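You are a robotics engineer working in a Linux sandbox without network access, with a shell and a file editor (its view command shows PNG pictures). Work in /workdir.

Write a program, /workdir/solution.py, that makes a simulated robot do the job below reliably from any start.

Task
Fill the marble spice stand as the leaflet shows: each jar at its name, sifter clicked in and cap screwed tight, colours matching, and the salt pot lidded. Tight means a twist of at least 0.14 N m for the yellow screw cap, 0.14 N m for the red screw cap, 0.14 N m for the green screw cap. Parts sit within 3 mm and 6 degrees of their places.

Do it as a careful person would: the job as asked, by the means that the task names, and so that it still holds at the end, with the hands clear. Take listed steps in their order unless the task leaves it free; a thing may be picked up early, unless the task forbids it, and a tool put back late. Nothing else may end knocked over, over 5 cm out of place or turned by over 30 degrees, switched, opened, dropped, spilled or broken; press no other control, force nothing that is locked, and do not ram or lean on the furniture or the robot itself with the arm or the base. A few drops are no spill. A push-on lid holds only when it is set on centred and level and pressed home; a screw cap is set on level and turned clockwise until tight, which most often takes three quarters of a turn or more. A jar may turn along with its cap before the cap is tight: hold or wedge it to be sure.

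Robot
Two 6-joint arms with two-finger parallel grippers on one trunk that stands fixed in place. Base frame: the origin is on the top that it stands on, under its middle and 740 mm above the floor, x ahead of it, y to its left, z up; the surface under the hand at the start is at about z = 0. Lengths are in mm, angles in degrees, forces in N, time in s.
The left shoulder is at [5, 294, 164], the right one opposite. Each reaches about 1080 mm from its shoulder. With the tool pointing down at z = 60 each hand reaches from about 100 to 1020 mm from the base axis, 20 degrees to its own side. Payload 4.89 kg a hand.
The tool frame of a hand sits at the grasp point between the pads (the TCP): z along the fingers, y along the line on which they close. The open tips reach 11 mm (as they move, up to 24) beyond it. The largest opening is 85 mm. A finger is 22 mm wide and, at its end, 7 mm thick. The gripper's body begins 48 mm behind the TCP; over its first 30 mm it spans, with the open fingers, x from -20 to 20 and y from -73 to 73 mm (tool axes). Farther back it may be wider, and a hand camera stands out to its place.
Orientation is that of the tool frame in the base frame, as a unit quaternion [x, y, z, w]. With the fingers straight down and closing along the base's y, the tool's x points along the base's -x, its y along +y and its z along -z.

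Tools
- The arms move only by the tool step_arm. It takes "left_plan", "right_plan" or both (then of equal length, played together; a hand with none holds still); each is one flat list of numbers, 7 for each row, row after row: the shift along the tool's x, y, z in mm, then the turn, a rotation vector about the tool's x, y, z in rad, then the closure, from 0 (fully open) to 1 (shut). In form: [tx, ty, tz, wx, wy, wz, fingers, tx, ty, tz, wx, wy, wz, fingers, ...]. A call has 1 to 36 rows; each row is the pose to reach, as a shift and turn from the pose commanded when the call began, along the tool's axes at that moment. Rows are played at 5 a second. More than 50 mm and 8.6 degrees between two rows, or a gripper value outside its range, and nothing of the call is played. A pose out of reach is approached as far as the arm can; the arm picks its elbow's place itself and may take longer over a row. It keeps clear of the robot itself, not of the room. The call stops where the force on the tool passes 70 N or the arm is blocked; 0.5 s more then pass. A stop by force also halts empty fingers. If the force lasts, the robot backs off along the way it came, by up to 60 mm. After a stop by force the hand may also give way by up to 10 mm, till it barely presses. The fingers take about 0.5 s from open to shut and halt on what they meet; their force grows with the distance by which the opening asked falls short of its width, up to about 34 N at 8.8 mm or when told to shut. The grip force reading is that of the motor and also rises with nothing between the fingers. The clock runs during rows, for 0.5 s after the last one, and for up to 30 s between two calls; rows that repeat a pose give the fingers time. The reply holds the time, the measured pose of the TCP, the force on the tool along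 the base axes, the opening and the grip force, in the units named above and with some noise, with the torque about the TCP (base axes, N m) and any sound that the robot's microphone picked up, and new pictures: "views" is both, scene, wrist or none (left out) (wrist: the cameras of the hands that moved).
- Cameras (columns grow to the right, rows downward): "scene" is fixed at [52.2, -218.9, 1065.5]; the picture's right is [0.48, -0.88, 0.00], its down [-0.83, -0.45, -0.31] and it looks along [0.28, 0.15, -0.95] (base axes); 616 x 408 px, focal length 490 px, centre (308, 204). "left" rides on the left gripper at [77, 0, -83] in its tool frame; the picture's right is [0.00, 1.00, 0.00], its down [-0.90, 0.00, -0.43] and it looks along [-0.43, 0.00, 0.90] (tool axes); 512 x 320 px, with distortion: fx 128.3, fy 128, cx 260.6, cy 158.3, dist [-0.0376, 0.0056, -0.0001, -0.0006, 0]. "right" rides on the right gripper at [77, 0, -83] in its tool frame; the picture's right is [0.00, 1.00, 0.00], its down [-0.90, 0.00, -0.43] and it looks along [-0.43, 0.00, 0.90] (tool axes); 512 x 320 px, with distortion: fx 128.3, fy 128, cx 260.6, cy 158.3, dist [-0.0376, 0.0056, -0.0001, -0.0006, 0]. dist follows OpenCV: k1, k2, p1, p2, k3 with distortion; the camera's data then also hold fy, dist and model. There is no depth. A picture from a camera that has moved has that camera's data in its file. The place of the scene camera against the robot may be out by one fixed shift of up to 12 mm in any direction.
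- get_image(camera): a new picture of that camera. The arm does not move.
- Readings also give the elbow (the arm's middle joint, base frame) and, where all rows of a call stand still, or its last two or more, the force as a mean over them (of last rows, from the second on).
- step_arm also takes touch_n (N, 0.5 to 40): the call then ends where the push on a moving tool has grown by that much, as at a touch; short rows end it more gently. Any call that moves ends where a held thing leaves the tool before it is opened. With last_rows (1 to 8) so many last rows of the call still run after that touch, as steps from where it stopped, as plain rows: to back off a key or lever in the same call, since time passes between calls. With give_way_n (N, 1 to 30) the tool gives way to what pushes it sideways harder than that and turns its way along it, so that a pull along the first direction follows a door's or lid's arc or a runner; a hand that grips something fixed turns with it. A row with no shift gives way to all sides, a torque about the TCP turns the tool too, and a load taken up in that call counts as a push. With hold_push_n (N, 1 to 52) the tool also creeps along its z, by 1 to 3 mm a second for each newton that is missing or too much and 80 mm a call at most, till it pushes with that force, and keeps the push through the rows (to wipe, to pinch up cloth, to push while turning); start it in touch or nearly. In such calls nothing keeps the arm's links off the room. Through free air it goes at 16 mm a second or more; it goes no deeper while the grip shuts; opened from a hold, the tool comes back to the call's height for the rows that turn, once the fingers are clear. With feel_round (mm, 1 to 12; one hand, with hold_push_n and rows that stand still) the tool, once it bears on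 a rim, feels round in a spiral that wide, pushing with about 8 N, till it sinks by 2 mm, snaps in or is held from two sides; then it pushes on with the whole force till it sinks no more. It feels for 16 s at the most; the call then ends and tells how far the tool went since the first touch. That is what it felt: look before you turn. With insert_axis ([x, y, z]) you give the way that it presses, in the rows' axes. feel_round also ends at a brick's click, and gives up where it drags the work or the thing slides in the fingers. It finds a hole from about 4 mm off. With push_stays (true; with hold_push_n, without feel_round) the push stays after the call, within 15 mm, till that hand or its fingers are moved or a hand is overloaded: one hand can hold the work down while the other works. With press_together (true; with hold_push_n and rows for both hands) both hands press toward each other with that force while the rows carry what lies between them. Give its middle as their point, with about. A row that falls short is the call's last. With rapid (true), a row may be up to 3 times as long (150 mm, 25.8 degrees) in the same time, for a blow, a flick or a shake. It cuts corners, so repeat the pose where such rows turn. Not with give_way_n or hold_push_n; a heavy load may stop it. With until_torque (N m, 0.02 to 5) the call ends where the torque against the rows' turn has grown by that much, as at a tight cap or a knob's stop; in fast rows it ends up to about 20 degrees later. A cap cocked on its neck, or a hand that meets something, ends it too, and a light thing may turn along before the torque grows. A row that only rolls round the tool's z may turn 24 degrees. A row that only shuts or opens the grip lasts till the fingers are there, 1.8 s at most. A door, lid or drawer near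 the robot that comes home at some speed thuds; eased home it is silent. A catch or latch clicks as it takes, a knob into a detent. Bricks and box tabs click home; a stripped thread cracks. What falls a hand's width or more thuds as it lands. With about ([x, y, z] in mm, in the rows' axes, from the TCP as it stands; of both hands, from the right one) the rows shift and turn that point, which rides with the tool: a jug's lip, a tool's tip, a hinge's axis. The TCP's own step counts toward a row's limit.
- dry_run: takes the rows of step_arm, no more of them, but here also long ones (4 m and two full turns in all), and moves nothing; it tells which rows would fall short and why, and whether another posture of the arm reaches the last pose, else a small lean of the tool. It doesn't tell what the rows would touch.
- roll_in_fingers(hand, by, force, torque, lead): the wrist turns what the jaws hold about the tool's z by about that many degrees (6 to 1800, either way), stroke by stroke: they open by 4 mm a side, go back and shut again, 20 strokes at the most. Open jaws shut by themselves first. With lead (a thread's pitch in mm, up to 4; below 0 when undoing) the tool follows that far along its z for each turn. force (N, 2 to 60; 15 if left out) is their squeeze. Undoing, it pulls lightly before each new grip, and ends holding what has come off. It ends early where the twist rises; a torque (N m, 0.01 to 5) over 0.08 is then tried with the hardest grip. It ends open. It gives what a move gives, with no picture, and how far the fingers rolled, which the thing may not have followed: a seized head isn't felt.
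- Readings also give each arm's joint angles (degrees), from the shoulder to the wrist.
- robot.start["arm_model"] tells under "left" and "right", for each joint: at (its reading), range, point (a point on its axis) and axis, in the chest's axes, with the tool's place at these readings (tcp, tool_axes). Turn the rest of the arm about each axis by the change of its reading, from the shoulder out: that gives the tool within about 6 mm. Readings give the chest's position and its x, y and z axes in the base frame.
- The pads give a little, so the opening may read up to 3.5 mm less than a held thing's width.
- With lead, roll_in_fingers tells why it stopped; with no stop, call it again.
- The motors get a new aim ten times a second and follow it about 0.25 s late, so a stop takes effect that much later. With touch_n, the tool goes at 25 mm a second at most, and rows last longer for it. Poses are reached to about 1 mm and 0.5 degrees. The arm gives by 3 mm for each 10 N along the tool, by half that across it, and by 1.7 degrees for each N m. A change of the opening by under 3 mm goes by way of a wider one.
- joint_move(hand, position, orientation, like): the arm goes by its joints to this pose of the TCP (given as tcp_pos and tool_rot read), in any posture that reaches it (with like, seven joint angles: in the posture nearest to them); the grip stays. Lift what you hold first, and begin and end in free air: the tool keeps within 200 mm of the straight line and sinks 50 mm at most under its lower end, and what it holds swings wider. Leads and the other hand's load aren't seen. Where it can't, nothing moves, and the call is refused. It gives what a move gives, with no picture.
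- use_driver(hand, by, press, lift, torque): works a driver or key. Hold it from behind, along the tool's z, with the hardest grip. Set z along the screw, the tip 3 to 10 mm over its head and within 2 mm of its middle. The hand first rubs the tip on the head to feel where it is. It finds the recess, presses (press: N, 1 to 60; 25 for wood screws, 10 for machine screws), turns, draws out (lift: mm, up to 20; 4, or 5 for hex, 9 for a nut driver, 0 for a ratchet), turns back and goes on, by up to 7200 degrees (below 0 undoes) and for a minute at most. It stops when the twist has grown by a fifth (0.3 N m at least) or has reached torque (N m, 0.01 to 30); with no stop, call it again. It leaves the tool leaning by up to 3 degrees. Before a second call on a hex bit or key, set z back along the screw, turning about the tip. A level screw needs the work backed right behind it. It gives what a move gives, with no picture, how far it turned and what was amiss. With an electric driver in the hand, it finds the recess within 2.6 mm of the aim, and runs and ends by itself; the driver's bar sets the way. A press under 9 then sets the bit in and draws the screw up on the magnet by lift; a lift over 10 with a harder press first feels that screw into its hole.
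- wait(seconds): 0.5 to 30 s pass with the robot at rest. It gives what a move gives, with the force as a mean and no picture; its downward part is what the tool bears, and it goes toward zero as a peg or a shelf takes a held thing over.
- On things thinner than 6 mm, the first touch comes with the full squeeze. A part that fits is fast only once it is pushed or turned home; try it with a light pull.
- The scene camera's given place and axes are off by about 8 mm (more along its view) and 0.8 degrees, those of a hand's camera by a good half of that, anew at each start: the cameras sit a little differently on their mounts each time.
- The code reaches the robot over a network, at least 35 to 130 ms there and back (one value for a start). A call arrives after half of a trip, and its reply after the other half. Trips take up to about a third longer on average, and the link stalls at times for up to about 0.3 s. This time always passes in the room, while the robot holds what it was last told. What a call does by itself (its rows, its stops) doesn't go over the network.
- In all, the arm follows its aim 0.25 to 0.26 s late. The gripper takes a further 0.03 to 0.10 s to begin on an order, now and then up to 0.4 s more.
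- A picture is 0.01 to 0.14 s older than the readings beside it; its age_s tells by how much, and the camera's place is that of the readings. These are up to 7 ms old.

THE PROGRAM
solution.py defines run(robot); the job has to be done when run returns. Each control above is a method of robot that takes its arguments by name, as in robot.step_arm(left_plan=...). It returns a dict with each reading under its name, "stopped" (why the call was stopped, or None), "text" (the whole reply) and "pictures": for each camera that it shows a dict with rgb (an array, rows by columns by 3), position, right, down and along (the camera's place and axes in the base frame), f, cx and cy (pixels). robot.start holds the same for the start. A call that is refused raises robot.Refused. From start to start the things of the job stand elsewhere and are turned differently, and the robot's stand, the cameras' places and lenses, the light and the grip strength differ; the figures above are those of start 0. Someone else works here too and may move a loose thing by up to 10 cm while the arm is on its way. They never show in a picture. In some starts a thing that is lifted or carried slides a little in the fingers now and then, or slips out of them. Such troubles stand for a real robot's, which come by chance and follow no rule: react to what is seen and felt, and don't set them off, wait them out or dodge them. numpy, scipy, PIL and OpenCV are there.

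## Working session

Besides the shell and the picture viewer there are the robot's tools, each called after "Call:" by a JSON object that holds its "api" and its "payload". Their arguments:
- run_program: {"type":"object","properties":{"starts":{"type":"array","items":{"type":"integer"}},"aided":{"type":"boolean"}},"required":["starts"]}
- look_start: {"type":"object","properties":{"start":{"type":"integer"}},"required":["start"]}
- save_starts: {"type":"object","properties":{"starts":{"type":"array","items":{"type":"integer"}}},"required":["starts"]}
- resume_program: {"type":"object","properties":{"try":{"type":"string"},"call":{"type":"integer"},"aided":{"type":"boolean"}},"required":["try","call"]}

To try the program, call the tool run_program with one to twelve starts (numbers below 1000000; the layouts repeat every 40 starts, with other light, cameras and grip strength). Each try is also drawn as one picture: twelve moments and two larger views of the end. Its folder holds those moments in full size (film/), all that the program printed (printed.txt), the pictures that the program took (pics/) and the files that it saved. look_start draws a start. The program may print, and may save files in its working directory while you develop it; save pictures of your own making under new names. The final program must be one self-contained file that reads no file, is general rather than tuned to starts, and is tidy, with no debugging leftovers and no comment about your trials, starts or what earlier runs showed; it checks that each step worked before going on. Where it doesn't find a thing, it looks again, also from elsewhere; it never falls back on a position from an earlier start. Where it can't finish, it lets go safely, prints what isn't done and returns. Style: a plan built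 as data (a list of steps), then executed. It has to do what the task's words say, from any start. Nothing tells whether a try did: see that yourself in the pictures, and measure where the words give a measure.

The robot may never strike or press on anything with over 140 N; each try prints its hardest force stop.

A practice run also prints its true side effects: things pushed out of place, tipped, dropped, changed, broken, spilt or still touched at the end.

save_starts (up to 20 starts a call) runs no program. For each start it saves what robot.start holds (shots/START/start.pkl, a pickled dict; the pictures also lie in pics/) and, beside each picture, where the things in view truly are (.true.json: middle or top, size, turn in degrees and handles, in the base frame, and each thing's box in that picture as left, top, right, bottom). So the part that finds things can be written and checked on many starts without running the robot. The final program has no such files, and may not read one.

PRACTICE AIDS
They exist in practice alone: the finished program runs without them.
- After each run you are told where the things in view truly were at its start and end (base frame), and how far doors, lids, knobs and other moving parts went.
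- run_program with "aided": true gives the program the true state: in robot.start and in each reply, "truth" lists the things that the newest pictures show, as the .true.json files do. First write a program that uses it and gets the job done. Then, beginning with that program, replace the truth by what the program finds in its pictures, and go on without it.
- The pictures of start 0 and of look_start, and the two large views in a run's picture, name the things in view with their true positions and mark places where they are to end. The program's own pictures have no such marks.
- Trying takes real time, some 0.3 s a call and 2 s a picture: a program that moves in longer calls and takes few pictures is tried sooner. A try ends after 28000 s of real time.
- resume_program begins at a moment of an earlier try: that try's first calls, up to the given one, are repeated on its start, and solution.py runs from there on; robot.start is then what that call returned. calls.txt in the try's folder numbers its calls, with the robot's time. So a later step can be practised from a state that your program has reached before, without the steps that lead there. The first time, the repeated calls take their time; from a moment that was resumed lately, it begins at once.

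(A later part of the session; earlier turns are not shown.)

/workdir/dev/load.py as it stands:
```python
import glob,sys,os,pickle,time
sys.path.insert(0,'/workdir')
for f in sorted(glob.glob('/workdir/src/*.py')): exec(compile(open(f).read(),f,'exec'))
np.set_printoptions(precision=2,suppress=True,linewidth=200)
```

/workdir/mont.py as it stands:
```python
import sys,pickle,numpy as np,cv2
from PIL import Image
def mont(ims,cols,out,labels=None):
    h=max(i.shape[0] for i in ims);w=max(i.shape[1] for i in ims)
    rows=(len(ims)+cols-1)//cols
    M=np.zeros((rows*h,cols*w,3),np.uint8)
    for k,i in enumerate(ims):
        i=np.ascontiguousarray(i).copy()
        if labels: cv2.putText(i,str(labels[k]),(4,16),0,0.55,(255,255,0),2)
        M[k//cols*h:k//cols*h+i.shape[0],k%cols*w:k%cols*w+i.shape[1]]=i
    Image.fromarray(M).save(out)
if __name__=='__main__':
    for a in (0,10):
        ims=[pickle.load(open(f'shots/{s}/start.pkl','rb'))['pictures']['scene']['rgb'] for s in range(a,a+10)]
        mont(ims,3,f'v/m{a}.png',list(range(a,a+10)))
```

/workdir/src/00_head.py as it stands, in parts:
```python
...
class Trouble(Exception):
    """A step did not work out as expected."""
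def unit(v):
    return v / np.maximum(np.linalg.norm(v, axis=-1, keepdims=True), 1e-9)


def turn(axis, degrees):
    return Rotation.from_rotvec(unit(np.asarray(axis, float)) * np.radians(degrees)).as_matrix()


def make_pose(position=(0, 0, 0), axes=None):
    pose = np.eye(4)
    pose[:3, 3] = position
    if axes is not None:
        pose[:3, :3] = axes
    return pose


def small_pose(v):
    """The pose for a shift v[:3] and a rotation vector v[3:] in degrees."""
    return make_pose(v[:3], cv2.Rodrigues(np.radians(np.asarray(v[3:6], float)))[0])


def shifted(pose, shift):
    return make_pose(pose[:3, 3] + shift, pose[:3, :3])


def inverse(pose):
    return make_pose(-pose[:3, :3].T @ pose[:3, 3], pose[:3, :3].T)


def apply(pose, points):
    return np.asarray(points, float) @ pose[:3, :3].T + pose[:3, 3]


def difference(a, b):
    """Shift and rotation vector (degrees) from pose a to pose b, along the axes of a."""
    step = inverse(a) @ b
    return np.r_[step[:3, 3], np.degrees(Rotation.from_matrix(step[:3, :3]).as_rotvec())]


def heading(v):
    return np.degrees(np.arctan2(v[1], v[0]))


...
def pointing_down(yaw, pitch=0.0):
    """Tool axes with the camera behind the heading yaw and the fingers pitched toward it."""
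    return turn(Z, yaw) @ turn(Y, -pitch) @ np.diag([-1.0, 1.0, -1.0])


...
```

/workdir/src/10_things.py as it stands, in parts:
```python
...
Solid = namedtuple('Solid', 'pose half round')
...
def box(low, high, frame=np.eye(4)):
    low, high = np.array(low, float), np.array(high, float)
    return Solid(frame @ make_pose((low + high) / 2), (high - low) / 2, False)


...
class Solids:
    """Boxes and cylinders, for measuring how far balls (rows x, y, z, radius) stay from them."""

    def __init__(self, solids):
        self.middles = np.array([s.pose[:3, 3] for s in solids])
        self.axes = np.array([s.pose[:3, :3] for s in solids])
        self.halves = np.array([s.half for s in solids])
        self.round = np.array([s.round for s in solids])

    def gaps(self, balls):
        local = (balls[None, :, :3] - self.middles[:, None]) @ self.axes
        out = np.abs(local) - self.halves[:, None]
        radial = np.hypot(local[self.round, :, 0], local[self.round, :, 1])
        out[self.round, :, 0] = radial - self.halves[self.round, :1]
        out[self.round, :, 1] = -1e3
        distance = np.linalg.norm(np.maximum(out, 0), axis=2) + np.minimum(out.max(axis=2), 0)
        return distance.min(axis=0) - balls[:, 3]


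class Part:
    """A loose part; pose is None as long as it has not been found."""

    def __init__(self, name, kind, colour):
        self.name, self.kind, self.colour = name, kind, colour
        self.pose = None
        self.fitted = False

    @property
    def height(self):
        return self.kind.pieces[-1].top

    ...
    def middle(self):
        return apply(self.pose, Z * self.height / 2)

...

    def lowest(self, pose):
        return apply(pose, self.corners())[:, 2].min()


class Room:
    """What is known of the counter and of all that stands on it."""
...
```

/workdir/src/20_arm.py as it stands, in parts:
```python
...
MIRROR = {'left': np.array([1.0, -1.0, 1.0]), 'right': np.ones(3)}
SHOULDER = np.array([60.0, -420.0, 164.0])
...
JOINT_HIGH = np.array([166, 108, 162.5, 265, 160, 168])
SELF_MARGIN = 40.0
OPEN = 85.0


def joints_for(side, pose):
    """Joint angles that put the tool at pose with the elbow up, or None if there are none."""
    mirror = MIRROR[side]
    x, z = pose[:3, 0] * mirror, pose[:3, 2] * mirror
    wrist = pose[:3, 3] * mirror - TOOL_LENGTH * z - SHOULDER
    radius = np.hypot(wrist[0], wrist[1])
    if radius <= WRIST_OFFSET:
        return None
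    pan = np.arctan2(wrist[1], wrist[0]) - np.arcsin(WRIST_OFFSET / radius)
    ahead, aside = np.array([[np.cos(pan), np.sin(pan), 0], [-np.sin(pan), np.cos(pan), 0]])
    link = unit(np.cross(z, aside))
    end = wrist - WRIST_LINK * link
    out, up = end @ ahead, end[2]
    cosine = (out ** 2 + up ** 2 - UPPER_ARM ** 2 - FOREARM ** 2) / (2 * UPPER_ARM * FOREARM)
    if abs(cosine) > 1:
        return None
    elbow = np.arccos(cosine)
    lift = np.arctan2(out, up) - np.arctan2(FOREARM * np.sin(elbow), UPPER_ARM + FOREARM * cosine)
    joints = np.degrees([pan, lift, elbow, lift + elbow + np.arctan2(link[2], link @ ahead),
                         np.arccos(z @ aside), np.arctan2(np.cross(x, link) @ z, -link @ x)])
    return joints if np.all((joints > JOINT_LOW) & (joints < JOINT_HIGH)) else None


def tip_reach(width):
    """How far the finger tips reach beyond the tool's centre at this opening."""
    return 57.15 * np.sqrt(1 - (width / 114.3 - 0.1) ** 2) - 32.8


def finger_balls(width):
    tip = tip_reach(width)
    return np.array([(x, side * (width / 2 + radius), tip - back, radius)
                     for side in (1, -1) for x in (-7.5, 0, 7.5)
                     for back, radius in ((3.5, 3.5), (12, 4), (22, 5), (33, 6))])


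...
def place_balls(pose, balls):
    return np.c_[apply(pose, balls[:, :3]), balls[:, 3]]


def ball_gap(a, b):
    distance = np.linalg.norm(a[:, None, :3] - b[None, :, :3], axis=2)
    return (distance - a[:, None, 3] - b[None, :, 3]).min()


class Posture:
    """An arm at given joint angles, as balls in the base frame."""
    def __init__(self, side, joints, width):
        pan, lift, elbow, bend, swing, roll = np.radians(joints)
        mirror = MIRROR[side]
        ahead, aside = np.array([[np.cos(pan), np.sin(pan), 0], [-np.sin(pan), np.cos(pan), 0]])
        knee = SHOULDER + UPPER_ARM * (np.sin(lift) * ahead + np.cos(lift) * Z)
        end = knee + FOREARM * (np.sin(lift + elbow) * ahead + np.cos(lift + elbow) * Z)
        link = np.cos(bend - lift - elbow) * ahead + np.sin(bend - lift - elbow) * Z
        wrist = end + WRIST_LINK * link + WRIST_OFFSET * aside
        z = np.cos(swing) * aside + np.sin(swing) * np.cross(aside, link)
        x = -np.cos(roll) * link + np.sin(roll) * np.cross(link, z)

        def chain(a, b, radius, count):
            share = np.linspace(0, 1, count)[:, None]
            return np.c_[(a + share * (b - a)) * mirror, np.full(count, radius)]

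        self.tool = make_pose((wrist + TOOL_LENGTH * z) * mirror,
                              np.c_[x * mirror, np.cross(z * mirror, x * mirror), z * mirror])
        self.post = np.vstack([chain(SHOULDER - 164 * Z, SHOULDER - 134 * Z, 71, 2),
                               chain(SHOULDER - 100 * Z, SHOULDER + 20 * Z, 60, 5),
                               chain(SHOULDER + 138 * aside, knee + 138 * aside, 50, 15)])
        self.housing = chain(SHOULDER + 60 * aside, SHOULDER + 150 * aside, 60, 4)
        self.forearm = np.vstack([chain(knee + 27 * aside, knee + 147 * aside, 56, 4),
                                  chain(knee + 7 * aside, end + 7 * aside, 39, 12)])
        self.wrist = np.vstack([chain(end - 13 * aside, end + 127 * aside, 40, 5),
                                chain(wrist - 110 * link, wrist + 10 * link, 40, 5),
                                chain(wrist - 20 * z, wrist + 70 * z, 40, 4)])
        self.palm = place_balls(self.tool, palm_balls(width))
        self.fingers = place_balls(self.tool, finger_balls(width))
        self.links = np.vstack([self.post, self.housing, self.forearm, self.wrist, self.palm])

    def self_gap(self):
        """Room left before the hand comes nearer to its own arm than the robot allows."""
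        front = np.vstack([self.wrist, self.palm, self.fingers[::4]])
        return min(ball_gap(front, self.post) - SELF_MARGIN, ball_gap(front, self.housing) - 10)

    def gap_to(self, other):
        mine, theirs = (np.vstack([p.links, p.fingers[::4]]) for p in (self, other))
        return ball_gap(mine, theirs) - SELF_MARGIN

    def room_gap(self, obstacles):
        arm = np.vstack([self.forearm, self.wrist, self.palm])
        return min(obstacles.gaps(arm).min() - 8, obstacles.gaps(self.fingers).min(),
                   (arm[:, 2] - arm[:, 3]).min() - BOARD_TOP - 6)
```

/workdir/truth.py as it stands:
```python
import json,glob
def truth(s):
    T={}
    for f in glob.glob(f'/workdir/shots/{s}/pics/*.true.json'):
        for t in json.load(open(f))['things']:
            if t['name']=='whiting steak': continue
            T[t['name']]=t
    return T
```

```bash
cd /workdir && python3 - <<'E'
p='src/10_things.py'; s=open(p).read()
s=s.replace('''        return distance.min(axis=0) - balls[:, 3]
''','''        return distance.min(axis=0) - balls[:, 3]

    def hide(self, eye, points):
        """Whether the line of sight from eye to each of the points runs through a solid."""
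        start = (eye - self.middles[:, None]) @ self.axes
        step = (points - eye) @ self.axes + 1e-9
        ends = (np.array([-1, 1])[:, None, None, None] * self.halves[:, None] - start) / step
        enter, leave = ends.min(axis=0).max(axis=2), ends.max(axis=0).min(axis=2)
        nearest = -(start * step)[..., :2].sum(axis=2) / (step[..., :2] ** 2).sum(axis=2)
        nearest = np.minimum(np.maximum(nearest, np.maximum(enter, 0)), np.minimum(leave, 1))
        radial = np.linalg.norm((start + nearest[..., None] * step)[..., :2], axis=2)
        inside = ~self.round[:, None] | (radial < self.halves[:, :1])
        return ((np.maximum(enter, 0) < np.minimum(leave, 1)) & inside).any(axis=0)
''')
s=s.replace('''    """Boxes and cylinders, for measuring how far balls (rows x, y, z, radius) stay from them."""''','''    """Boxes and cylinders that stand in the way of the robot or of its view."""''')
s=s.replace('''    def gaps(self, balls):
''','''    def gaps(self, balls):
        """How far each of the balls (rows of x, y, z, radius) stays from the nearest solid."""
''')
s=s.replace('''    def lowest(self, pose):''','''    def balls(self):
        corners = self.corners()[::2]
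        return np.c_[corners, np.zeros(len(corners))]

    def lowest(self, pose):''')
open(p,'w').write(s)
E
cat > src/30_hand.py <<'E'
# ------------------------------------------------------------------------------ moving the hands

ROW_SHIFT, ROW_TURN, CALL_ROWS, CALL_TURN = 42.0, 7.5, 34, 160.0
CRUISE = 122.0          # fingers and loads travel at this height, above all loose things
TRAVEL_GAP = 12.0


def rows_needed(a, b, shift=ROW_SHIFT):
    step = difference(a, b)
    return max(np.linalg.norm(step[:3]) / shift, np.linalg.norm(step[3:]) / ROW_TURN)


def straight(a, b, shift=ROW_SHIFT):
    """Poses on the straight way from a to b, one for each row."""
    count, step = int(rows_needed(a, b, shift)) + 1, difference(a, b)
    return [a @ small_pose(step * i / count) for i in range(1, count + 1)]


def thinned(poses):
    """Those poses after the first that are needed as rows."""
    kept = poses[:1]
    for pose, following in zip(poses[1:], poses[2:]):
        if rows_needed(kept[-1], following) > 1:
            kept.append(pose)
    return kept[1:] + poses[-1:]


class Rig:
    """The robot, its latest readings and the room as it knows it."""

    def __init__(self, robot):
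        self.robot, self.reading = robot, dict(robot.start)
        self.room = Room()
        self.left, self.right = Hand(self, 'left'), Hand(self, 'right')
        self.left.other, self.right.other = self.right, self.left
        self.hands = [self.left, self.right]

    def call(self, control, **arguments):
        try:
            reply = getattr(self.robot, control)(**arguments)
        except self.robot.Refused as refusal:
            raise Trouble(f'{control} was refused: {refusal}') from refusal
        self.reading.update(reply)
        return reply


class Hand:
    """One arm with its gripper and camera; load is the part held and hold its pose in the tool."""

    def __init__(self, rig, side):
        self.rig, self.room, self.side, self.other = rig, rig.room, side, None
        self.opening = OPEN
        self.load, self.hold = None, None
        self.mount = np.zeros(6)

    def read(self, name):
        return self.rig.reading[f'{self.side}_{name}']

    @property
    def pose(self):
        axes = Rotation.from_quat(self.read('tool_rot')).as_matrix()
        return make_pose(self.read('tcp_pos'), axes)

    @property
    def width(self):
        return min(self.read('grip_width'), OPEN)

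    @property
    def posture(self):
        return Posture(self.side, np.delete(self.read('joint angles'), 2), self.width)

    def posture_at(self, pose, width=None):
        joints = joints_for(self.side, pose)
        return None if joints is None else Posture(self.side, joints, width or self.width)

    def postures_to(self, start, goal, width=None):
        """Postures along a straight way, or None if a part of it is out of reach."""
        postures = [self.posture_at(pose, width) for pose in straight(start, goal, 20)]
        return None if None in postures else postures

    def underside(self, pose):
        """Height of the lowest point of fingers and load with the tool at pose."""
        low = (place_balls(pose, finger_balls(self.width)) @ [0, 0, 1, -1]).min()
        return min(low, self.load.lowest(pose @ self.hold)) if self.load else low

    def clear(self, postures, obstacles, gap):
        """Whether arm and load keep this gap to the obstacles in all of the postures."""
        for posture in postures:
            if posture.self_gap() < 0 or posture.room_gap(obstacles) < gap:
                return False
            if posture.gap_to_base(self.other.side) < 0:
                return False
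            if self.load:
                balls = place_balls(posture.tool @ self.hold, self.load.balls())
                if min(obstacles.gaps(balls).min(), ball_gap(balls, posture.post)) < gap:
                    return False
        return True

    def raised(self, pose, height=CRUISE):
        return shifted(pose, Z * max(height - self.underside(pose), 0))

    def swing(self, a, b):
        """Postures from a to b with all joints turning evenly."""
        count = int(np.abs(b.joints - a.joints) @ [1, 1, 1, 0.5, 0.5, 0.3] / 1.5) + 1
        return [Posture(self.side, a.joints + (b.joints - a.joints) * i / count, self.width)
                for i in range(1, count + 1)]

    def perches(self):
        """Postures high over the counter, to rest in or to pass through."""
        mirror = MIRROR[self.side]
        for height, radius, bearing in itertools.product(
                (300, 420), (380, 520), (0, 25, -25, 50, -50, 75, -75, 100, -100)):
            place = (SHOULDER * [1, 1, 0] + radius * turn(Z, bearing) @ X + height * Z) * mirror
            posture = self.posture_at(make_pose(place, pointing_down(bearing * mirror[1])))
            if posture and abs(place[1]) < 780:
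                yield posture

    def route(self, goal, avoid=None):
        """Postures that lead up, across and down to goal, or None if no way is clear."""
        obstacles, here, end = self.room.obstacles([self.load]), self.posture, self.posture_at(goal)

        def free(postures, gap):
            return (postures is not None and self.clear(postures[1::2], obstacles, gap)
                    and not (avoid and any(p.gap_to(avoid) < 0 for p in postures[3::3])))

        if end is None or not self.clear([end], obstacles, 2):
            return None
        ways = [(height, None) for height in (CRUISE, 180, 280)]
        ways += [(height, perch) for height in (CRUISE, 220) for perch in self.perches()]
        for height, perch in ways:
            top = self.raised(goal, height)
            up = self.postures_to(self.pose, self.raised(self.pose, height))
            down, over = self.postures_to(top, goal), self.posture_at(top)
            if over is None or not free(down, 2):
                continue
            up = up if free(up, -2) else [here]
            stops = [up[-1], perch, over] if perch else [up[-1], over]
            across = [p for a, b in zip(stops, stops[1:]) for p in self.swing(a, b)]
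            gap = min(TRAVEL_GAP, up[-1].room_gap(obstacles) - 2, over.room_gap(obstacles) - 2)
            if free(across, gap):
                return [here] + up + across + down
        return None

    def give_way(self, postures):
        """Move off if the other arm, in any of these postures, would come too near."""
        def gap(mine):
            return min(p.gap_to(mine) for p in postures[::3] + postures[-1:])

        here = self.posture
        if gap(here) > 0:
            return
        for perch in sorted(self.perches(), key=lambda p: np.abs(p.joints - here.joints)[:3].sum()):
            way = gap(perch) > 15 and self.route(perch.tool, self.other.posture)
            if way:
                self.play(thinned([p.tool for p in way]))
                return
        raise Trouble(f'the {self.side} arm cannot get out of the way')

    def play(self, poses, **options):
        """Run the tool through poses.  Gives the last reply; only a touch may end it early."""
        while True:
            here = self.pose
            rows = [difference(here, pose) for pose in poses[:CALL_ROWS]]
            rows = list(itertools.takewhile(lambda r: np.linalg.norm(r[3:]) < CALL_TURN, rows))
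            plan = [float(number) for row in rows + rows[-1:]
                    for number in (*row[:3], *np.radians(row[3:]), 1 - self.opening / OPEN)]
            reply = self.rig.call('step_arm', **{f'{self.side}_plan': plan}, **options)
            if options and (reply['stopped'] or len(rows) == len(poses)):
                return reply
            if reply['stopped'] or rows_needed(self.pose, poses[len(rows) - 1]) > 0.25:
                raise Trouble(f'the {self.side} arm was held up: {reply["stopped"]}')
            poses = poses[len(rows):]
            if not poses:
                return reply

    def travel(self, goal):
        way = self.route(goal)
        if way is None:
            raise Trouble(f'there is no clear way for the {self.side} hand')
        self.other.give_way(way)
        self.play(thinned([p.tool for p in way]))

    def slide(self, goal, shift=ROW_SHIFT, **options):
        """Go straight to goal."""
        self.other.give_way(self.postures_to(self.pose, goal) or [self.posture])
        return self.play(straight(self.pose, goal, shift), **options)

    def settle(self, goal):
        """Go straight to goal and correct what is left of the way."""
        for _ in range(4):
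            self.slide(goal)
            step = difference(self.pose, goal)
            if np.linalg.norm(step[:2]) < 0.7 and np.linalg.norm(step[3:]) < 0.5:
                return

    def set_fingers(self, opening):
        self.opening = float(np.clip(opening, 0, OPEN))
        self.play([self.pose] * 2)


E
python3 - <<'E'
p='/workdir/src/20_arm.py'; s=open(p).read()
s=s.replace('''        mirror = MIRROR[side]
        ahead, aside = np.array([[np.cos(pan), np.sin(pan), 0], [-np.sin(pan), np.cos(pan), 0]])
        knee''','''        self.joints, mirror = joints, MIRROR[side]
        ahead, aside = np.array([[np.cos(pan), np.sin(pan), 0], [-np.sin(pan), np.cos(pan), 0]])
        knee''')
s=s.replace('''        return ball_gap(mine, theirs) - SELF_MARGIN
''','''        return ball_gap(mine, theirs) - ARM_MARGIN

    def gap_to_base(self, side):
        """The same for that part of the other arm which cannot move away."""
        return ball_gap(np.vstack([self.links, self.fingers[::4]]), BASES[side]) - SELF_MARGIN
''')
s=s.replace('''SELF_MARGIN = 40.0
''','''SELF_MARGIN, ARM_MARGIN = 42.0, 36.0
''')
s=s.replace('''OPEN = 85.0
''','''OPEN = 85.0
BASES = {side: np.array([(*(SHOULDER * mirror)[:2], z, 71 if z < 50 else 60)
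                         for z in (0, 30, 64, 94, 124, 154, 184)])
         for side, mirror in MIRROR.items()}
''')
s=s.replace('''        self.post = np.vstack([chain(SHOULDER - 164 * Z, SHOULDER - 134 * Z, 71, 2),
                               chain(SHOULDER - 100 * Z, SHOULDER + 20 * Z, 60, 5),
                               chain(SHOULDER + 138 * aside, knee + 138 * aside, 50, 15)])''','''        self.post = np.vstack([BASES[side],
                               chain(SHOULDER + 138 * aside, knee + 138 * aside, 50, 15)])''')
open(p,'w').write(s)
E
cat > src/40_view.py <<'E'
# ---------------------------------------------------------------------------------------- views

CAMERA = np.array([77.0, 0.0, -83.0])


def hand_solids(width):
    """Fingers, knuckles and palm in the tool's frame, as far as they block the hand's camera."""
    tip, solids = tip_reach(width), [box((-38, -45, -150), (38, 45, -62))]
    for side in (1, -1):
        mirror = np.diag([1.0, side, 1.0, 1.0])
        solids += [box((-11.5, width / 2, tip - 40), (11.5, width / 2 + 8, tip + 0.5), mirror),
                   box((-15, width / 2 + 2, tip - 58), (15, width / 2 + 24, tip - 34), mirror),
                   box((-21, min(width / 2, 8), -90), (21, 56 + width / 4, tip - 50), mirror)]
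    return solids


class View:
    """A picture from a hand's camera, with what is needed to tell where things show in it."""

    def __init__(self, hand):
        picture = hand.rig.call('get_image', camera=hand.side)['pictures'][hand.side]
        self.side, self.tool, self.width = hand.side, hand.pose, hand.width
        self.rgb = np.asarray(picture['rgb'], np.float32)
        axes = Rotation.from_matrix(np.c_[picture['right'], picture['down'], picture['along']])
        self.nominal = make_pose(apply(self.tool, CAMERA), axes.as_matrix())
        self.lens = picture['f'], picture['fy'], picture['cx'], picture['cy'], picture['dist']
        mine, theirs = hand.posture, hand.other.posture
        self.arms = np.vstack([mine.post, mine.housing, mine.forearm, theirs.links, theirs.fingers])
        self.fingers = Solids([Solid(self.tool @ s.pose, s.half, False)
                               for s in hand_solids(self.width)])
        self.mount = hand.mount

    def camera(self, mount=None):
        return self.nominal @ small_pose(self.mount if mount is None else mount)

    @property
    def eye(self):
        return self.camera()[:3, 3]

    def pixels(self, points, mount=None):
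        """Columns and rows at which points show; far outside the picture if they do not."""
        local = apply(inverse(self.camera(mount)), points)
        depth = np.maximum(local[..., 2], np.hypot(local[..., 0], local[..., 1]) / 3.2 + 1e-6)
        x, y = local[..., 0] / depth, local[..., 1] / depth
        fx, fy, cx, cy, (k1, k2, p1, p2, _) = self.lens
        r2 = x * x + y * y
        scale = 1 + k1 * r2 + k2 * r2 * r2
        return np.stack([fx * (x * scale + 2 * p1 * x * y + p2 * (r2 + 2 * x * x)) + cx,
                         fy * (y * scale + 2 * p2 * x * y + p1 * (r2 + 2 * y * y)) + cy], axis=-1)

    def sees(self, points, obstacles=None):
        """Whether points lie in the picture with nothing that is known in front of them."""
        rows, columns = self.rgb.shape[:2]
        pixels, eye = self.pixels(points), self.eye
        seen = np.all((pixels > 3) & (pixels < [columns - 4, rows - 4]), axis=1)
        seen[seen] = ~self.fingers.hide(eye, points[seen])
        rays, balls = points[seen] - eye, self.arms[:, :3] - eye
        along = unit(rays) @ balls.T
        missed = (balls ** 2).sum(axis=1) - along ** 2 > self.arms[:, 3] ** 2
        reach = np.linalg.norm(rays, axis=1, keepdims=True)
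        seen[seen] = (missed | (along < 0) | (along > reach)).all(axis=1)
        if obstacles is not None:
            seen[seen] = ~obstacles.hide(eye, points[seen])
        return seen


E
cat > /tmp/a.py <<'E'
exec(open('dev/load.py').read())
from mont import mont
class Fake:
    Refused=KeyError
    def __init__(s,st): s.start=st
    def get_image(s,camera): return {'pictures':{camera:s.pic}}
S2=pickle.load(open('runs/007_start0/shots.pkl','rb'))
st=pickle.load(open('shots/0/start.pkl','rb'))
ims=[]
for i in (1,3,6,13,20,26):
    s=S2[i]; f=Fake(st); f.pic=s['pic']; rig=Rig(f)
    for h in('left','right'):
        P=make_pose(*s['pose'][h]); q=joints_for(h,P)
        rig.reading.update({h+'_tcp_pos':P[:3,3],h+'_tool_rot':Rotation.from_matrix(P[:3,:3]).as_quat(),h+'_grip_width':s['width'][h],h+'_joint angles':np.insert(q,2,0)})
    hand=getattr(rig,s['cam'])
    if s['cam']=='left': hand.mount=np.array([4.3,4.0,0.8,-0.36,0.05,0.42])
    v=View(hand)
    u,w=np.meshgrid(np.arange(512.),np.arange(320.)); fx,fy,cx,cy,d=v.lens
    n=cv2.undistortPoints(np.stack([u,w],-1).reshape(-1,1,2),np.array([[fx,0,cx],[0,fy,cy],[0,0,1]]),d).reshape(-1,2)
    P=apply(v.camera(),np.c_[n,np.ones(len(n))]*400); t=time.time(); m=v.sees(P).reshape(320,512); print(time.time()-t)
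    im=np.clip(v.rgb*1.5,0,255).astype(np.uint8); e=cv2.morphologyEx(m.astype(np.uint8),cv2.MORPH_GRADIENT,np.ones((2,2)))>0; im[e]=(255,0,255); ims.append(cv2.resize(im,None,fx=1.5,fy=1.5))
mont(ims,2,'v/a.png')
E
python3 /tmp/a.py
```

```text
6.044744968414307
0.9011080265045166
3.1166646480560303
0.7738745212554932
0.55741286277771
0.577085018157959
```

View /workdir/v/a.png

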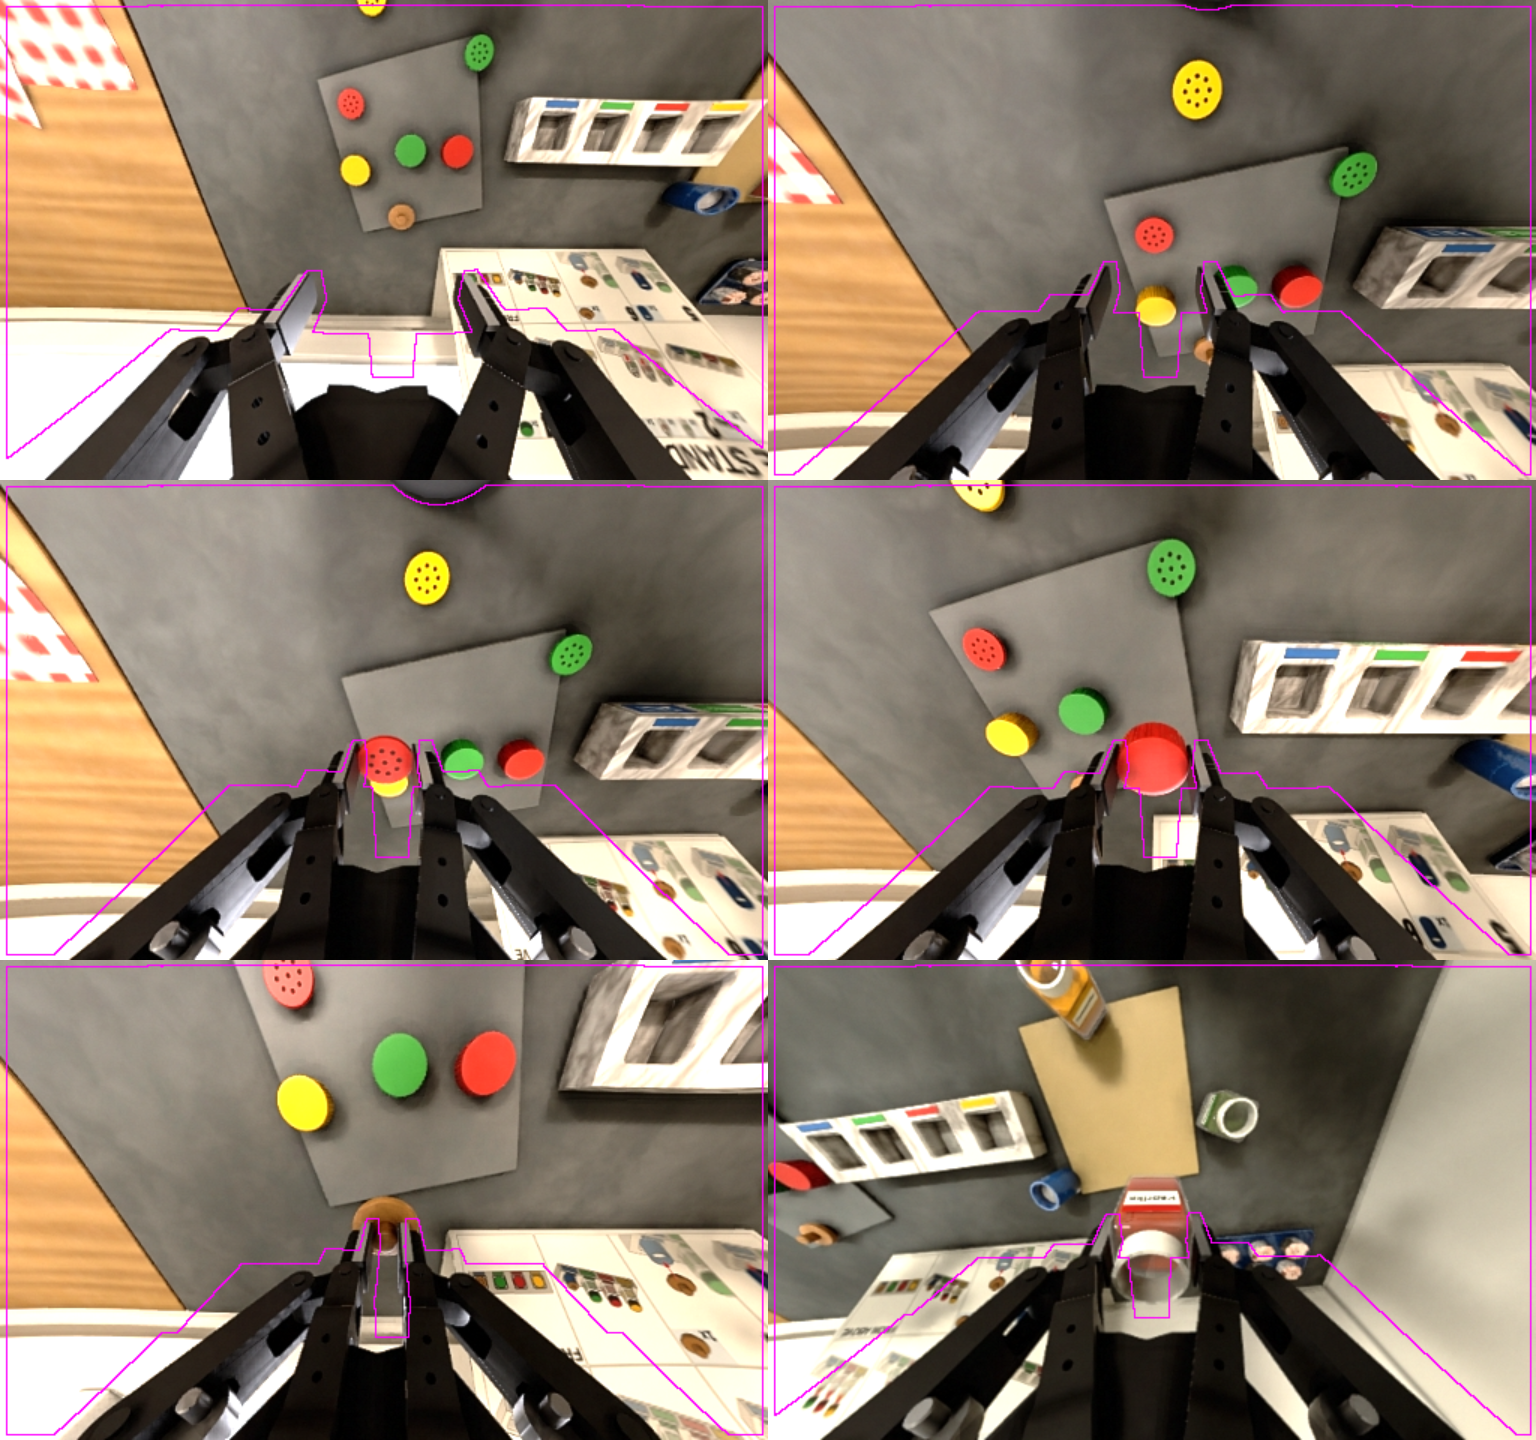

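```bash
cd /workdir && python3 - <<'E'
p='src/40_view.py'; s=open(p).read()
s=s.replace('''                   box((-21, min(width / 2, 8), -90), (21, 56 + width / 4, tip - 50), mirror)]''','''                   box((-20, width / 2, -90), (20, 54 + width / 4, tip - 52), mirror),
                   box((-20, 8 + width / 5, -90), (20, 50, tip - 66), mirror)]''')
open(p,'w').write(s)
E
cat > dev/fake.py <<'E'
from truth import truth
NAMES={'turmeric jar':'square turmeric jar','paprika jar':'square paprika jar','parsley jar':'square parsley jar','yellow cap':'yellow screw cap','red cap':'red screw cap','green cap':'green screw cap'}
def room_from_truth(room,T):
    if 'marble spice stand' in T:
        t=T['marble spice stand']; room.stand=make_pose((*t['centre'][:2],0),turn(Z,t['yaw']))
    if 'spice stand leaflet' in T:
        t=T['spice stand leaflet']; R=turn(Z,t['yaw']+90); room.leaflet=make_pose(np.array([*t['centre'][:2],0])-96*R[:,0],R)
    for n,p in room.parts.items():
        t=T.get(NAMES.get(n,n))
        if t:
            R=turn(Z,t['yaw'])@turn(Y,t['tilt']); p.pose=make_pose(np.array(t['centre'])-R[:,2]*p.height/2,R)
class Fake:
    """kinematic stand-in for the robot"""
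    class Refused(Exception): pass
    def __init__(s,st): s.start=st; s.st=dict(st); s.t=0; s.n=0
    def pose(s,h): return make_pose(s.st[h+'_tcp_pos'],Rotation.from_quat(s.st[h+'_tool_rot']).as_matrix())
    def put(s,h,P):
        lo,hi=JOINT_LOW.copy(),JOINT_HIGH.copy(); JOINT_LOW[:]=lo-4; JOINT_HIGH[:]=hi+4; q=joints_for(h,P); JOINT_LOW[:]=lo; JOINT_HIGH[:]=hi
        assert q is not None
        s.st.update({h+'_tcp_pos':P[:3,3],h+'_tool_rot':Rotation.from_matrix(P[:3,:3]).as_quat(),h+'_joint angles':np.insert(q,2,0)})
    def step_arm(s,**k):
        for h in('left','right'):
            if h+'_plan' in k:
                R=np.array(k[h+'_plan']).reshape(-1,7); assert len(R)<=36
                P=[s.pose(h)]+[s.pose(h)@small_pose(np.r_[r[:3],np.degrees(r[3:6])]) for r in R]
                for a,b in zip(P,P[1:]):
                    d=difference(a,b); assert np.linalg.norm(d[:3])<50 and np.linalg.norm(d[3:])<8.6,d
                s.put(h,P[-1]); s.st[h+'_grip_width']=85*(1-R[-1,6]); s.t+=len(R)*.2+.6
        return {**s.st,'stopped':None}
    def get_image(s,camera):
        s.n+=1; p=dict(s.start['pictures'][camera]); R=s.pose(camera)[:3,:3]
        p.update(right=R@[0,1,0],down=R@[-.903,0,-.4297],along=R@[-.4297,0,.903]); return {**s.st,'pictures':{camera:p}}
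E
cat > /tmp/a.py <<'E'
exec(open('dev/load.py').read()); exec(open('dev/fake.py').read())
SURVEY=[((390,170,250),0,0),((390,400,250),0,0),((300,300,260),-60,-20),((330,130,230),-10,-35)]
cnt=[]
for s in range(40):
    st=pickle.load(open(f'shots/{s}/start.pkl','rb')); f=Fake(st); rig=Rig(f); room_from_truth(rig.room,truth(s)); V=[]; t0=time.time()
    for hand in rig.hands:
        P=hand.pose; hand.slide(shifted(P,Z*max(340-P[2,3],0))); P=hand.pose; hand.slide(shifted(P,X*min(400-P[0,3],0)))
    for hand in rig.hands:
        m=-MIRROR[hand.side][1]
        for pos,yaw,pitch in SURVEY:
            try: hand.travel(make_pose(np.array(pos)*[1,m,1],pointing_down(yaw*m,pitch))); V.append(View(hand))
            except Trouble as e: print(s,hand.side,pos,e)
        hand.travel(make_pose((420,430*m,340),pointing_down(0)))
    o=[]
    for p in rig.room.parts.values():
        if p.pose is None: o.append(-1); continue
        ob=rig.room.obstacles([p]); o.append(sum(int(v.sees(p.middle[None],ob)[0]) and np.linalg.norm(v.eye-p.middle)<520 for v in V))
    print(s,o,round(f.t),round(time.time()-t0,1),[(p.name,p.middle) for p,k in zip(rig.room.parts.values(),o) if 0<=k<2])
E
python3 /tmp/a.py
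```

```text
0 [np.int64(5), np.int64(4), np.int64(4), np.int64(4), np.int64(4), np.int64(4), np.int64(4), np.int64(4), np.int64(4), np.int64(5), np.int64(3)] 29 2.2 []
1 [np.int64(6), np.int64(3), np.int64(4), np.int64(4), np.int64(4), np.int64(6), np.int64(4), np.int64(6), np.int64(4), np.int64(3), np.int64(4)] 29 2.2 []
2 [np.int64(4), np.int64(3), np.int64(4), np.int64(6), np.int64(2), np.int64(6), np.int64(4), np.int64(6), np.int64(6), np.int64(3), np.int64(5)] 29 2.3 []
3 [np.int64(5), np.int64(4), np.int64(4), np.int64(4), np.int64(3), -1, np.int64(4), np.int64(4), np.int64(4), np.int64(5), np.int64(3)] 30 1.9 []
4 [np.int64(5), np.int64(3), -1, np.int64(4), np.int64(4), np.int64(6), np.int64(4), np.int64(6), np.int64(4), np.int64(6), np.int64(3)] 28 1.4 []
5 [np.int64(6), np.int64(3), np.int64(4), np.int64(4), np.int64(4), np.int64(4), np.int64(4), np.int64(4), np.int64(4), np.int64(4), np.int64(4)] 31 1.4 []
6 [np.int64(2), np.int64(4), np.int64(4), np.int64(5), np.int64(4), np.int64(6), np.int64(4), np.int64(5), np.int64(4), np.int64(6), np.int64(5)] 28 1.3 []
7 [np.int64(4), np.int64(3), np.int64(4), np.int64(6), np.int64(4), np.int64(7), np.int64(3), np.int64(5), np.int64(6), np.int64(5), np.int64(5)] 32 1.7 []
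8 [np.int64(5), np.int64(3), -1, np.int64(4), -1, np.int64(5), np.int64(4), np.int64(6), np.int64(5), np.int64(5), np.int64(6)] 29 1.2 []
9 [np.int64(7), np.int64(5), np.int64(5), np.int64(4), np.int64(4), np.int64(5), np.int64(4), np.int64(3), np.int64(4), np.int64(5), np.int64(2)] 29 1.8 []
10 [np.int64(4), np.int64(3), np.int64(4), np.int64(5), np.int64(4), np.int64(6), np.int64(3), np.int64(6), np.int64(3), np.int64(3), np.int64(1)] 28 1.9 [('salt pot lid', array([ 557., -241.,   14.]))]
11 [np.int64(4), np.int64(3), np.int64(4), np.int64(4), np.int64(4), np.int64(3), np.int64(4), np.int64(6), np.int64(6), np.int64(4), np.int64(5)] 29 2.0 []
12 [np.int64(6), np.int64(2), np.int64(4), np.int64(4), np.int64(4), np.int64(6), np.int64(4), np.int64(6), np.int64(4), np.int64(5), np.int64(1)] 28 2.2 [('salt pot lid', array([ 550., -246.,   14.]))]
13 [np.int64(3), np.int64(4), np.int64(4), np.int64(4), np.int64(4), np.int64(5), np.int64(4), np.int64(5), np.int64(4), np.int64(5), np.int64(3)] 29 2.5 []
14 [np.int64(6), np.int64(3), -1, np.int64(4), np.int64(4), np.int64(6), np.int64(4), np.int64(6), np.int64(3), np.int64(4), np.int64(2)] 29 2.1 []
15 [np.int64(3), np.int64(4), np.int64(2), np.int64(2), -1, np.int64(6), np.int64(4), np.int64(6), np.int64(5), np.int64(5), np.int64(4)] 28 2.0 []
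16 [np.int64(6), np.int64(4), np.int64(6), np.int64(3), np.int64(2), np.int64(6), np.int64(4), np.int64(6), np.int64(5), np.int64(5), np.int64(3)] 29 2.2 []
17 [np.int64(6), np.int64(1), np.int64(4), np.int64(4), np.int64(4), np.int64(4), np.int64(4), np.int64(6), np.int64(4), np.int64(5), np.int64(5)] 29 2.3 [('paprika jar', array([540., 252.,  44.]))]
18 [np.int64(6), np.int64(4), np.int64(4), -1, np.int64(4), np.int64(5), np.int64(4), np.int64(5), np.int64(4), np.int64(5), np.int64(4)] 29 2.0 []
19 [np.int64(3), np.int64(4), np.int64(2), np.int64(2), np.int64(2), np.int64(5), np.int64(5), np.int64(6), np.int64(6), np.int64(4), np.int64(5)] 28 2.2 []
20 [np.int64(5), np.int64(4), np.int64(4), -1, -1, np.int64(5), -1, np.int64(6), np.int64(4), np.int64(3), np.int64(5)] 29 2.2 []
21 [np.int64(6), np.int64(3), np.int64(2), np.int64(4), np.int64(3), np.int64(4), np.int64(4), np.int64(5), np.int64(4), np.int64(5), np.int64(4)] 31 2.4 []
22 [np.int64(6), np.int64(2), np.int64(4), np.int64(4), np.int64(4), np.int64(5), np.int64(4), np.int64(6), np.int64(4), np.int64(3), np.int64(5)] 28 2.1 []
23 [np.int64(6), np.int64(4), np.int64(4), np.int64(4), np.int64(4), np.int64(5), np.int64(4), np.int64(4), np.int64(4), np.int64(5), np.int64(4)] 30 2.2 []
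24 [np.int64(4), np.int64(4), np.int64(4), -1, np.int64(4), np.int64(5), np.int64(5), np.int64(6), np.int64(6), np.int64(5), np.int64(5)] 33 2.8 []
25 [np.int64(5), np.int64(4), np.int64(4), np.int64(4), np.int64(4), -1, np.int64(4), np.int64(6), np.int64(4), np.int64(3), np.int64(3)] 28 2.1 []
26 [np.int64(6), np.int64(3), -1, np.int64(5), np.int64(4), np.int64(6), np.int64(4), np.int64(5), np.int64(4), np.int64(3), np.int64(3)] 29 2.6 []
27 [np.int64(6), np.int64(4), np.int64(4), np.int64(5), np.int64(4), np.int64(6), np.int64(4), np.int64(6), np.int64(4), np.int64(4), np.int64(2)] 28 2.1 []
28 [np.int64(6), np.int64(2), np.int64(5), np.int64(4), np.int64(4), np.int64(4), np.int64(4), np.int64(4), np.int64(4), np.int64(6), np.int64(3)] 29 1.9 []
29 [np.int64(6), np.int64(5), np.int64(4), np.int64(2), -1, np.int64(6), np.int64(4), np.int64(6), np.int64(4), np.int64(6), np.int64(3)] 30 2.2 []
30 [np.int64(6), np.int64(4), np.int64(4), np.int64(4), -1, np.int64(6), np.int64(4), np.int64(6), np.int64(4), np.int64(3), np.int64(3)] 29 2.2 []
31 [np.int64(6), np.int64(4), np.int64(4), np.int64(3), np.int64(4), np.int64(6), np.int64(4), np.int64(6), np.int64(4), np.int64(2), np.int64(3)] 29 2.1 []
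32 [np.int64(5), np.int64(4), np.int64(6), np.int64(2), np.int64(4), np.int64(4), np.int64(4), np.int64(4), np.int64(4), np.int64(5), np.int64(3)] 30 2.5 []
33 [np.int64(3), np.int64(5), np.int64(2), np.int64(4), np.int64(4), np.int64(4), np.int64(4), np.int64(4), np.int64(4), np.int64(5), np.int64(3)] 29 2.6 []
34 [np.int64(4), np.int64(4), np.int64(4), np.int64(6), np.int64(2), np.int64(5), np.int64(4), np.int64(6), np.int64(4), np.int64(4), np.int64(5)] 29 2.3 []
35 [np.int64(6), np.int64(3), -1, np.int64(2), np.int64(4), np.int64(5), np.int64(4), np.int64(4), np.int64(4), np.int64(5), np.int64(3)] 29 2.3 []
36 [np.int64(2), np.int64(2), np.int64(6), np.int64(4), np.int64(4), np.int64(4), np.int64(4), np.int64(4), np.int64(4), np.int64(5), np.int64(3)] 29 1.7 []
37 [np.int64(5), np.int64(3), np.int64(4), np.int64(4), -1, np.int64(5), np.int64(4), np.int64(6), np.int64(4), np.int64(5), np.int64(3)] 29 2.2 []
38 [np.int64(5), np.int64(5), np.int64(4), np.int64(4), np.int64(4), np.int64(4), np.int64(4), np.int64(5), np.int64(4), np.int64(5), np.int64(2)] 28 2.1 []
39 [np.int64(4), np.int64(2), np.int64(4), np.int64(4), np.int64(4), np.int64(3), np.int64(4), np.int64(6), np.int64(4), np.int64(3), np.int64(3)] 28 2.2 []
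```

```bash
cd /workdir && cat >> src/30_hand.py <<'E'
E
cat > dev/d1.py <<'E'
import pickle,time
np.set_printoptions(precision=2,suppress=True,linewidth=200)
NAMES={'turmeric jar':'square turmeric jar','paprika jar':'square paprika jar','parsley jar':'square parsley jar','yellow cap':'yellow screw cap','red cap':'red screw cap','green cap':'green screw cap'}
def room_from_truth(room,T):
    if 'marble spice stand' in T:
        t=T['marble spice stand']; room.stand=make_pose((*t['centre'][:2],0),turn(Z,t['yaw']))
    if 'spice stand leaflet' in T:
        t=T['spice stand leaflet']; R=turn(Z,t['yaw']+90); room.leaflet=make_pose(np.array([*t['centre'][:2],0])-96*R[:,0],R)
    for n,p in room.parts.items():
        t=T.get(NAMES.get(n,n))
        if t:
            R=turn(Z,t['yaw'])@turn(Y,t['tilt']); p.pose=make_pose(np.array(t['centre'])-R[:,2]*p.height/2,R)
SURVEY=[((390,170,250),0,0),((420,290,260),0,22),((390,400,250),0,0),((300,300,260),-60,-20),((330,130,230),-10,-35)]
def vantage(hand,point,distance,yaw0,aside=0):
    ob=hand.room.obstacles()
    for pitch in (0,15,-15,30,-30,45):
        for dy in (0,30,-30,60,-60,90,-90,135,-135,180):
            R=pointing_down(yaw0+dy,pitch); ax=R@np.array([-.43,0,.903])
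            P=make_pose(point-distance*ax-R@CAMERA+R[:,1]*aside,R)
            p=hand.posture_at(P)
            if p and hand.clear([p],ob,12): return P
def run(robot):
    rig=Rig(robot); T={}; D=[]
    def up():
        for t in rig.reading.get('truth') or []: T[t['name']]=t
        room_from_truth(rig.room,T)
    def shot(hand,tag):
        v=View(hand); up()
        D.append(dict(tag=tag,side=hand.side,reading={k:v for k,v in rig.reading.items() if k not in('pictures','arm_model','text','truth')},pic=rig.reading['pictures'][hand.side],truth=dict(T)))
    up()
    try:
        for hand in rig.hands:
            P=hand.pose; hand.slide(shifted(P,Z*max(340-P[2,3],0))); P=hand.pose; hand.slide(shifted(P,X*min(400-P[0,3],0)))
        for hand in rig.hands:
            m=-MIRROR[hand.side][1]
            for pos,yaw,pitch in SURVEY:
                hand.travel(make_pose(np.array(pos)*[1,m,1],pointing_down(yaw*m,pitch))); shot(hand,'survey')
            for d,yaw in ((190,-60),(280,0),(190,60)):
                P=vantage(hand,apply(rig.room.stand,Z*40),d,yaw)
                if P is not None: hand.travel(P); shot(hand,'stand')
            for p in rig.room.parts.values():
                if (p.kind in (JAR,POT))!=(hand.side=='left') or p.pose is None: continue
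                yaw=heading(p.middle-SHOULDER*MIRROR[hand.side])
                for d,a in ((200,-45),(200,45),(150 if p.kind is not JAR else 170,0)):
                    P=vantage(hand,p.middle,d,yaw,a)
                    try:
                        if P is not None: hand.travel(P); shot(hand,p.name)
                    except Trouble as e: print(p.name,e)
            hand.travel(make_pose((420,430*m,340),pointing_down(0)))
    except Trouble as e: print('ABORT',e)
    print('t',rig.reading['t'],len(D))
    pickle.dump(D,open('data.pkl','wb'))
E
cat src/*.py dev/d1.py > solution.py
```

```text
(no output)
```

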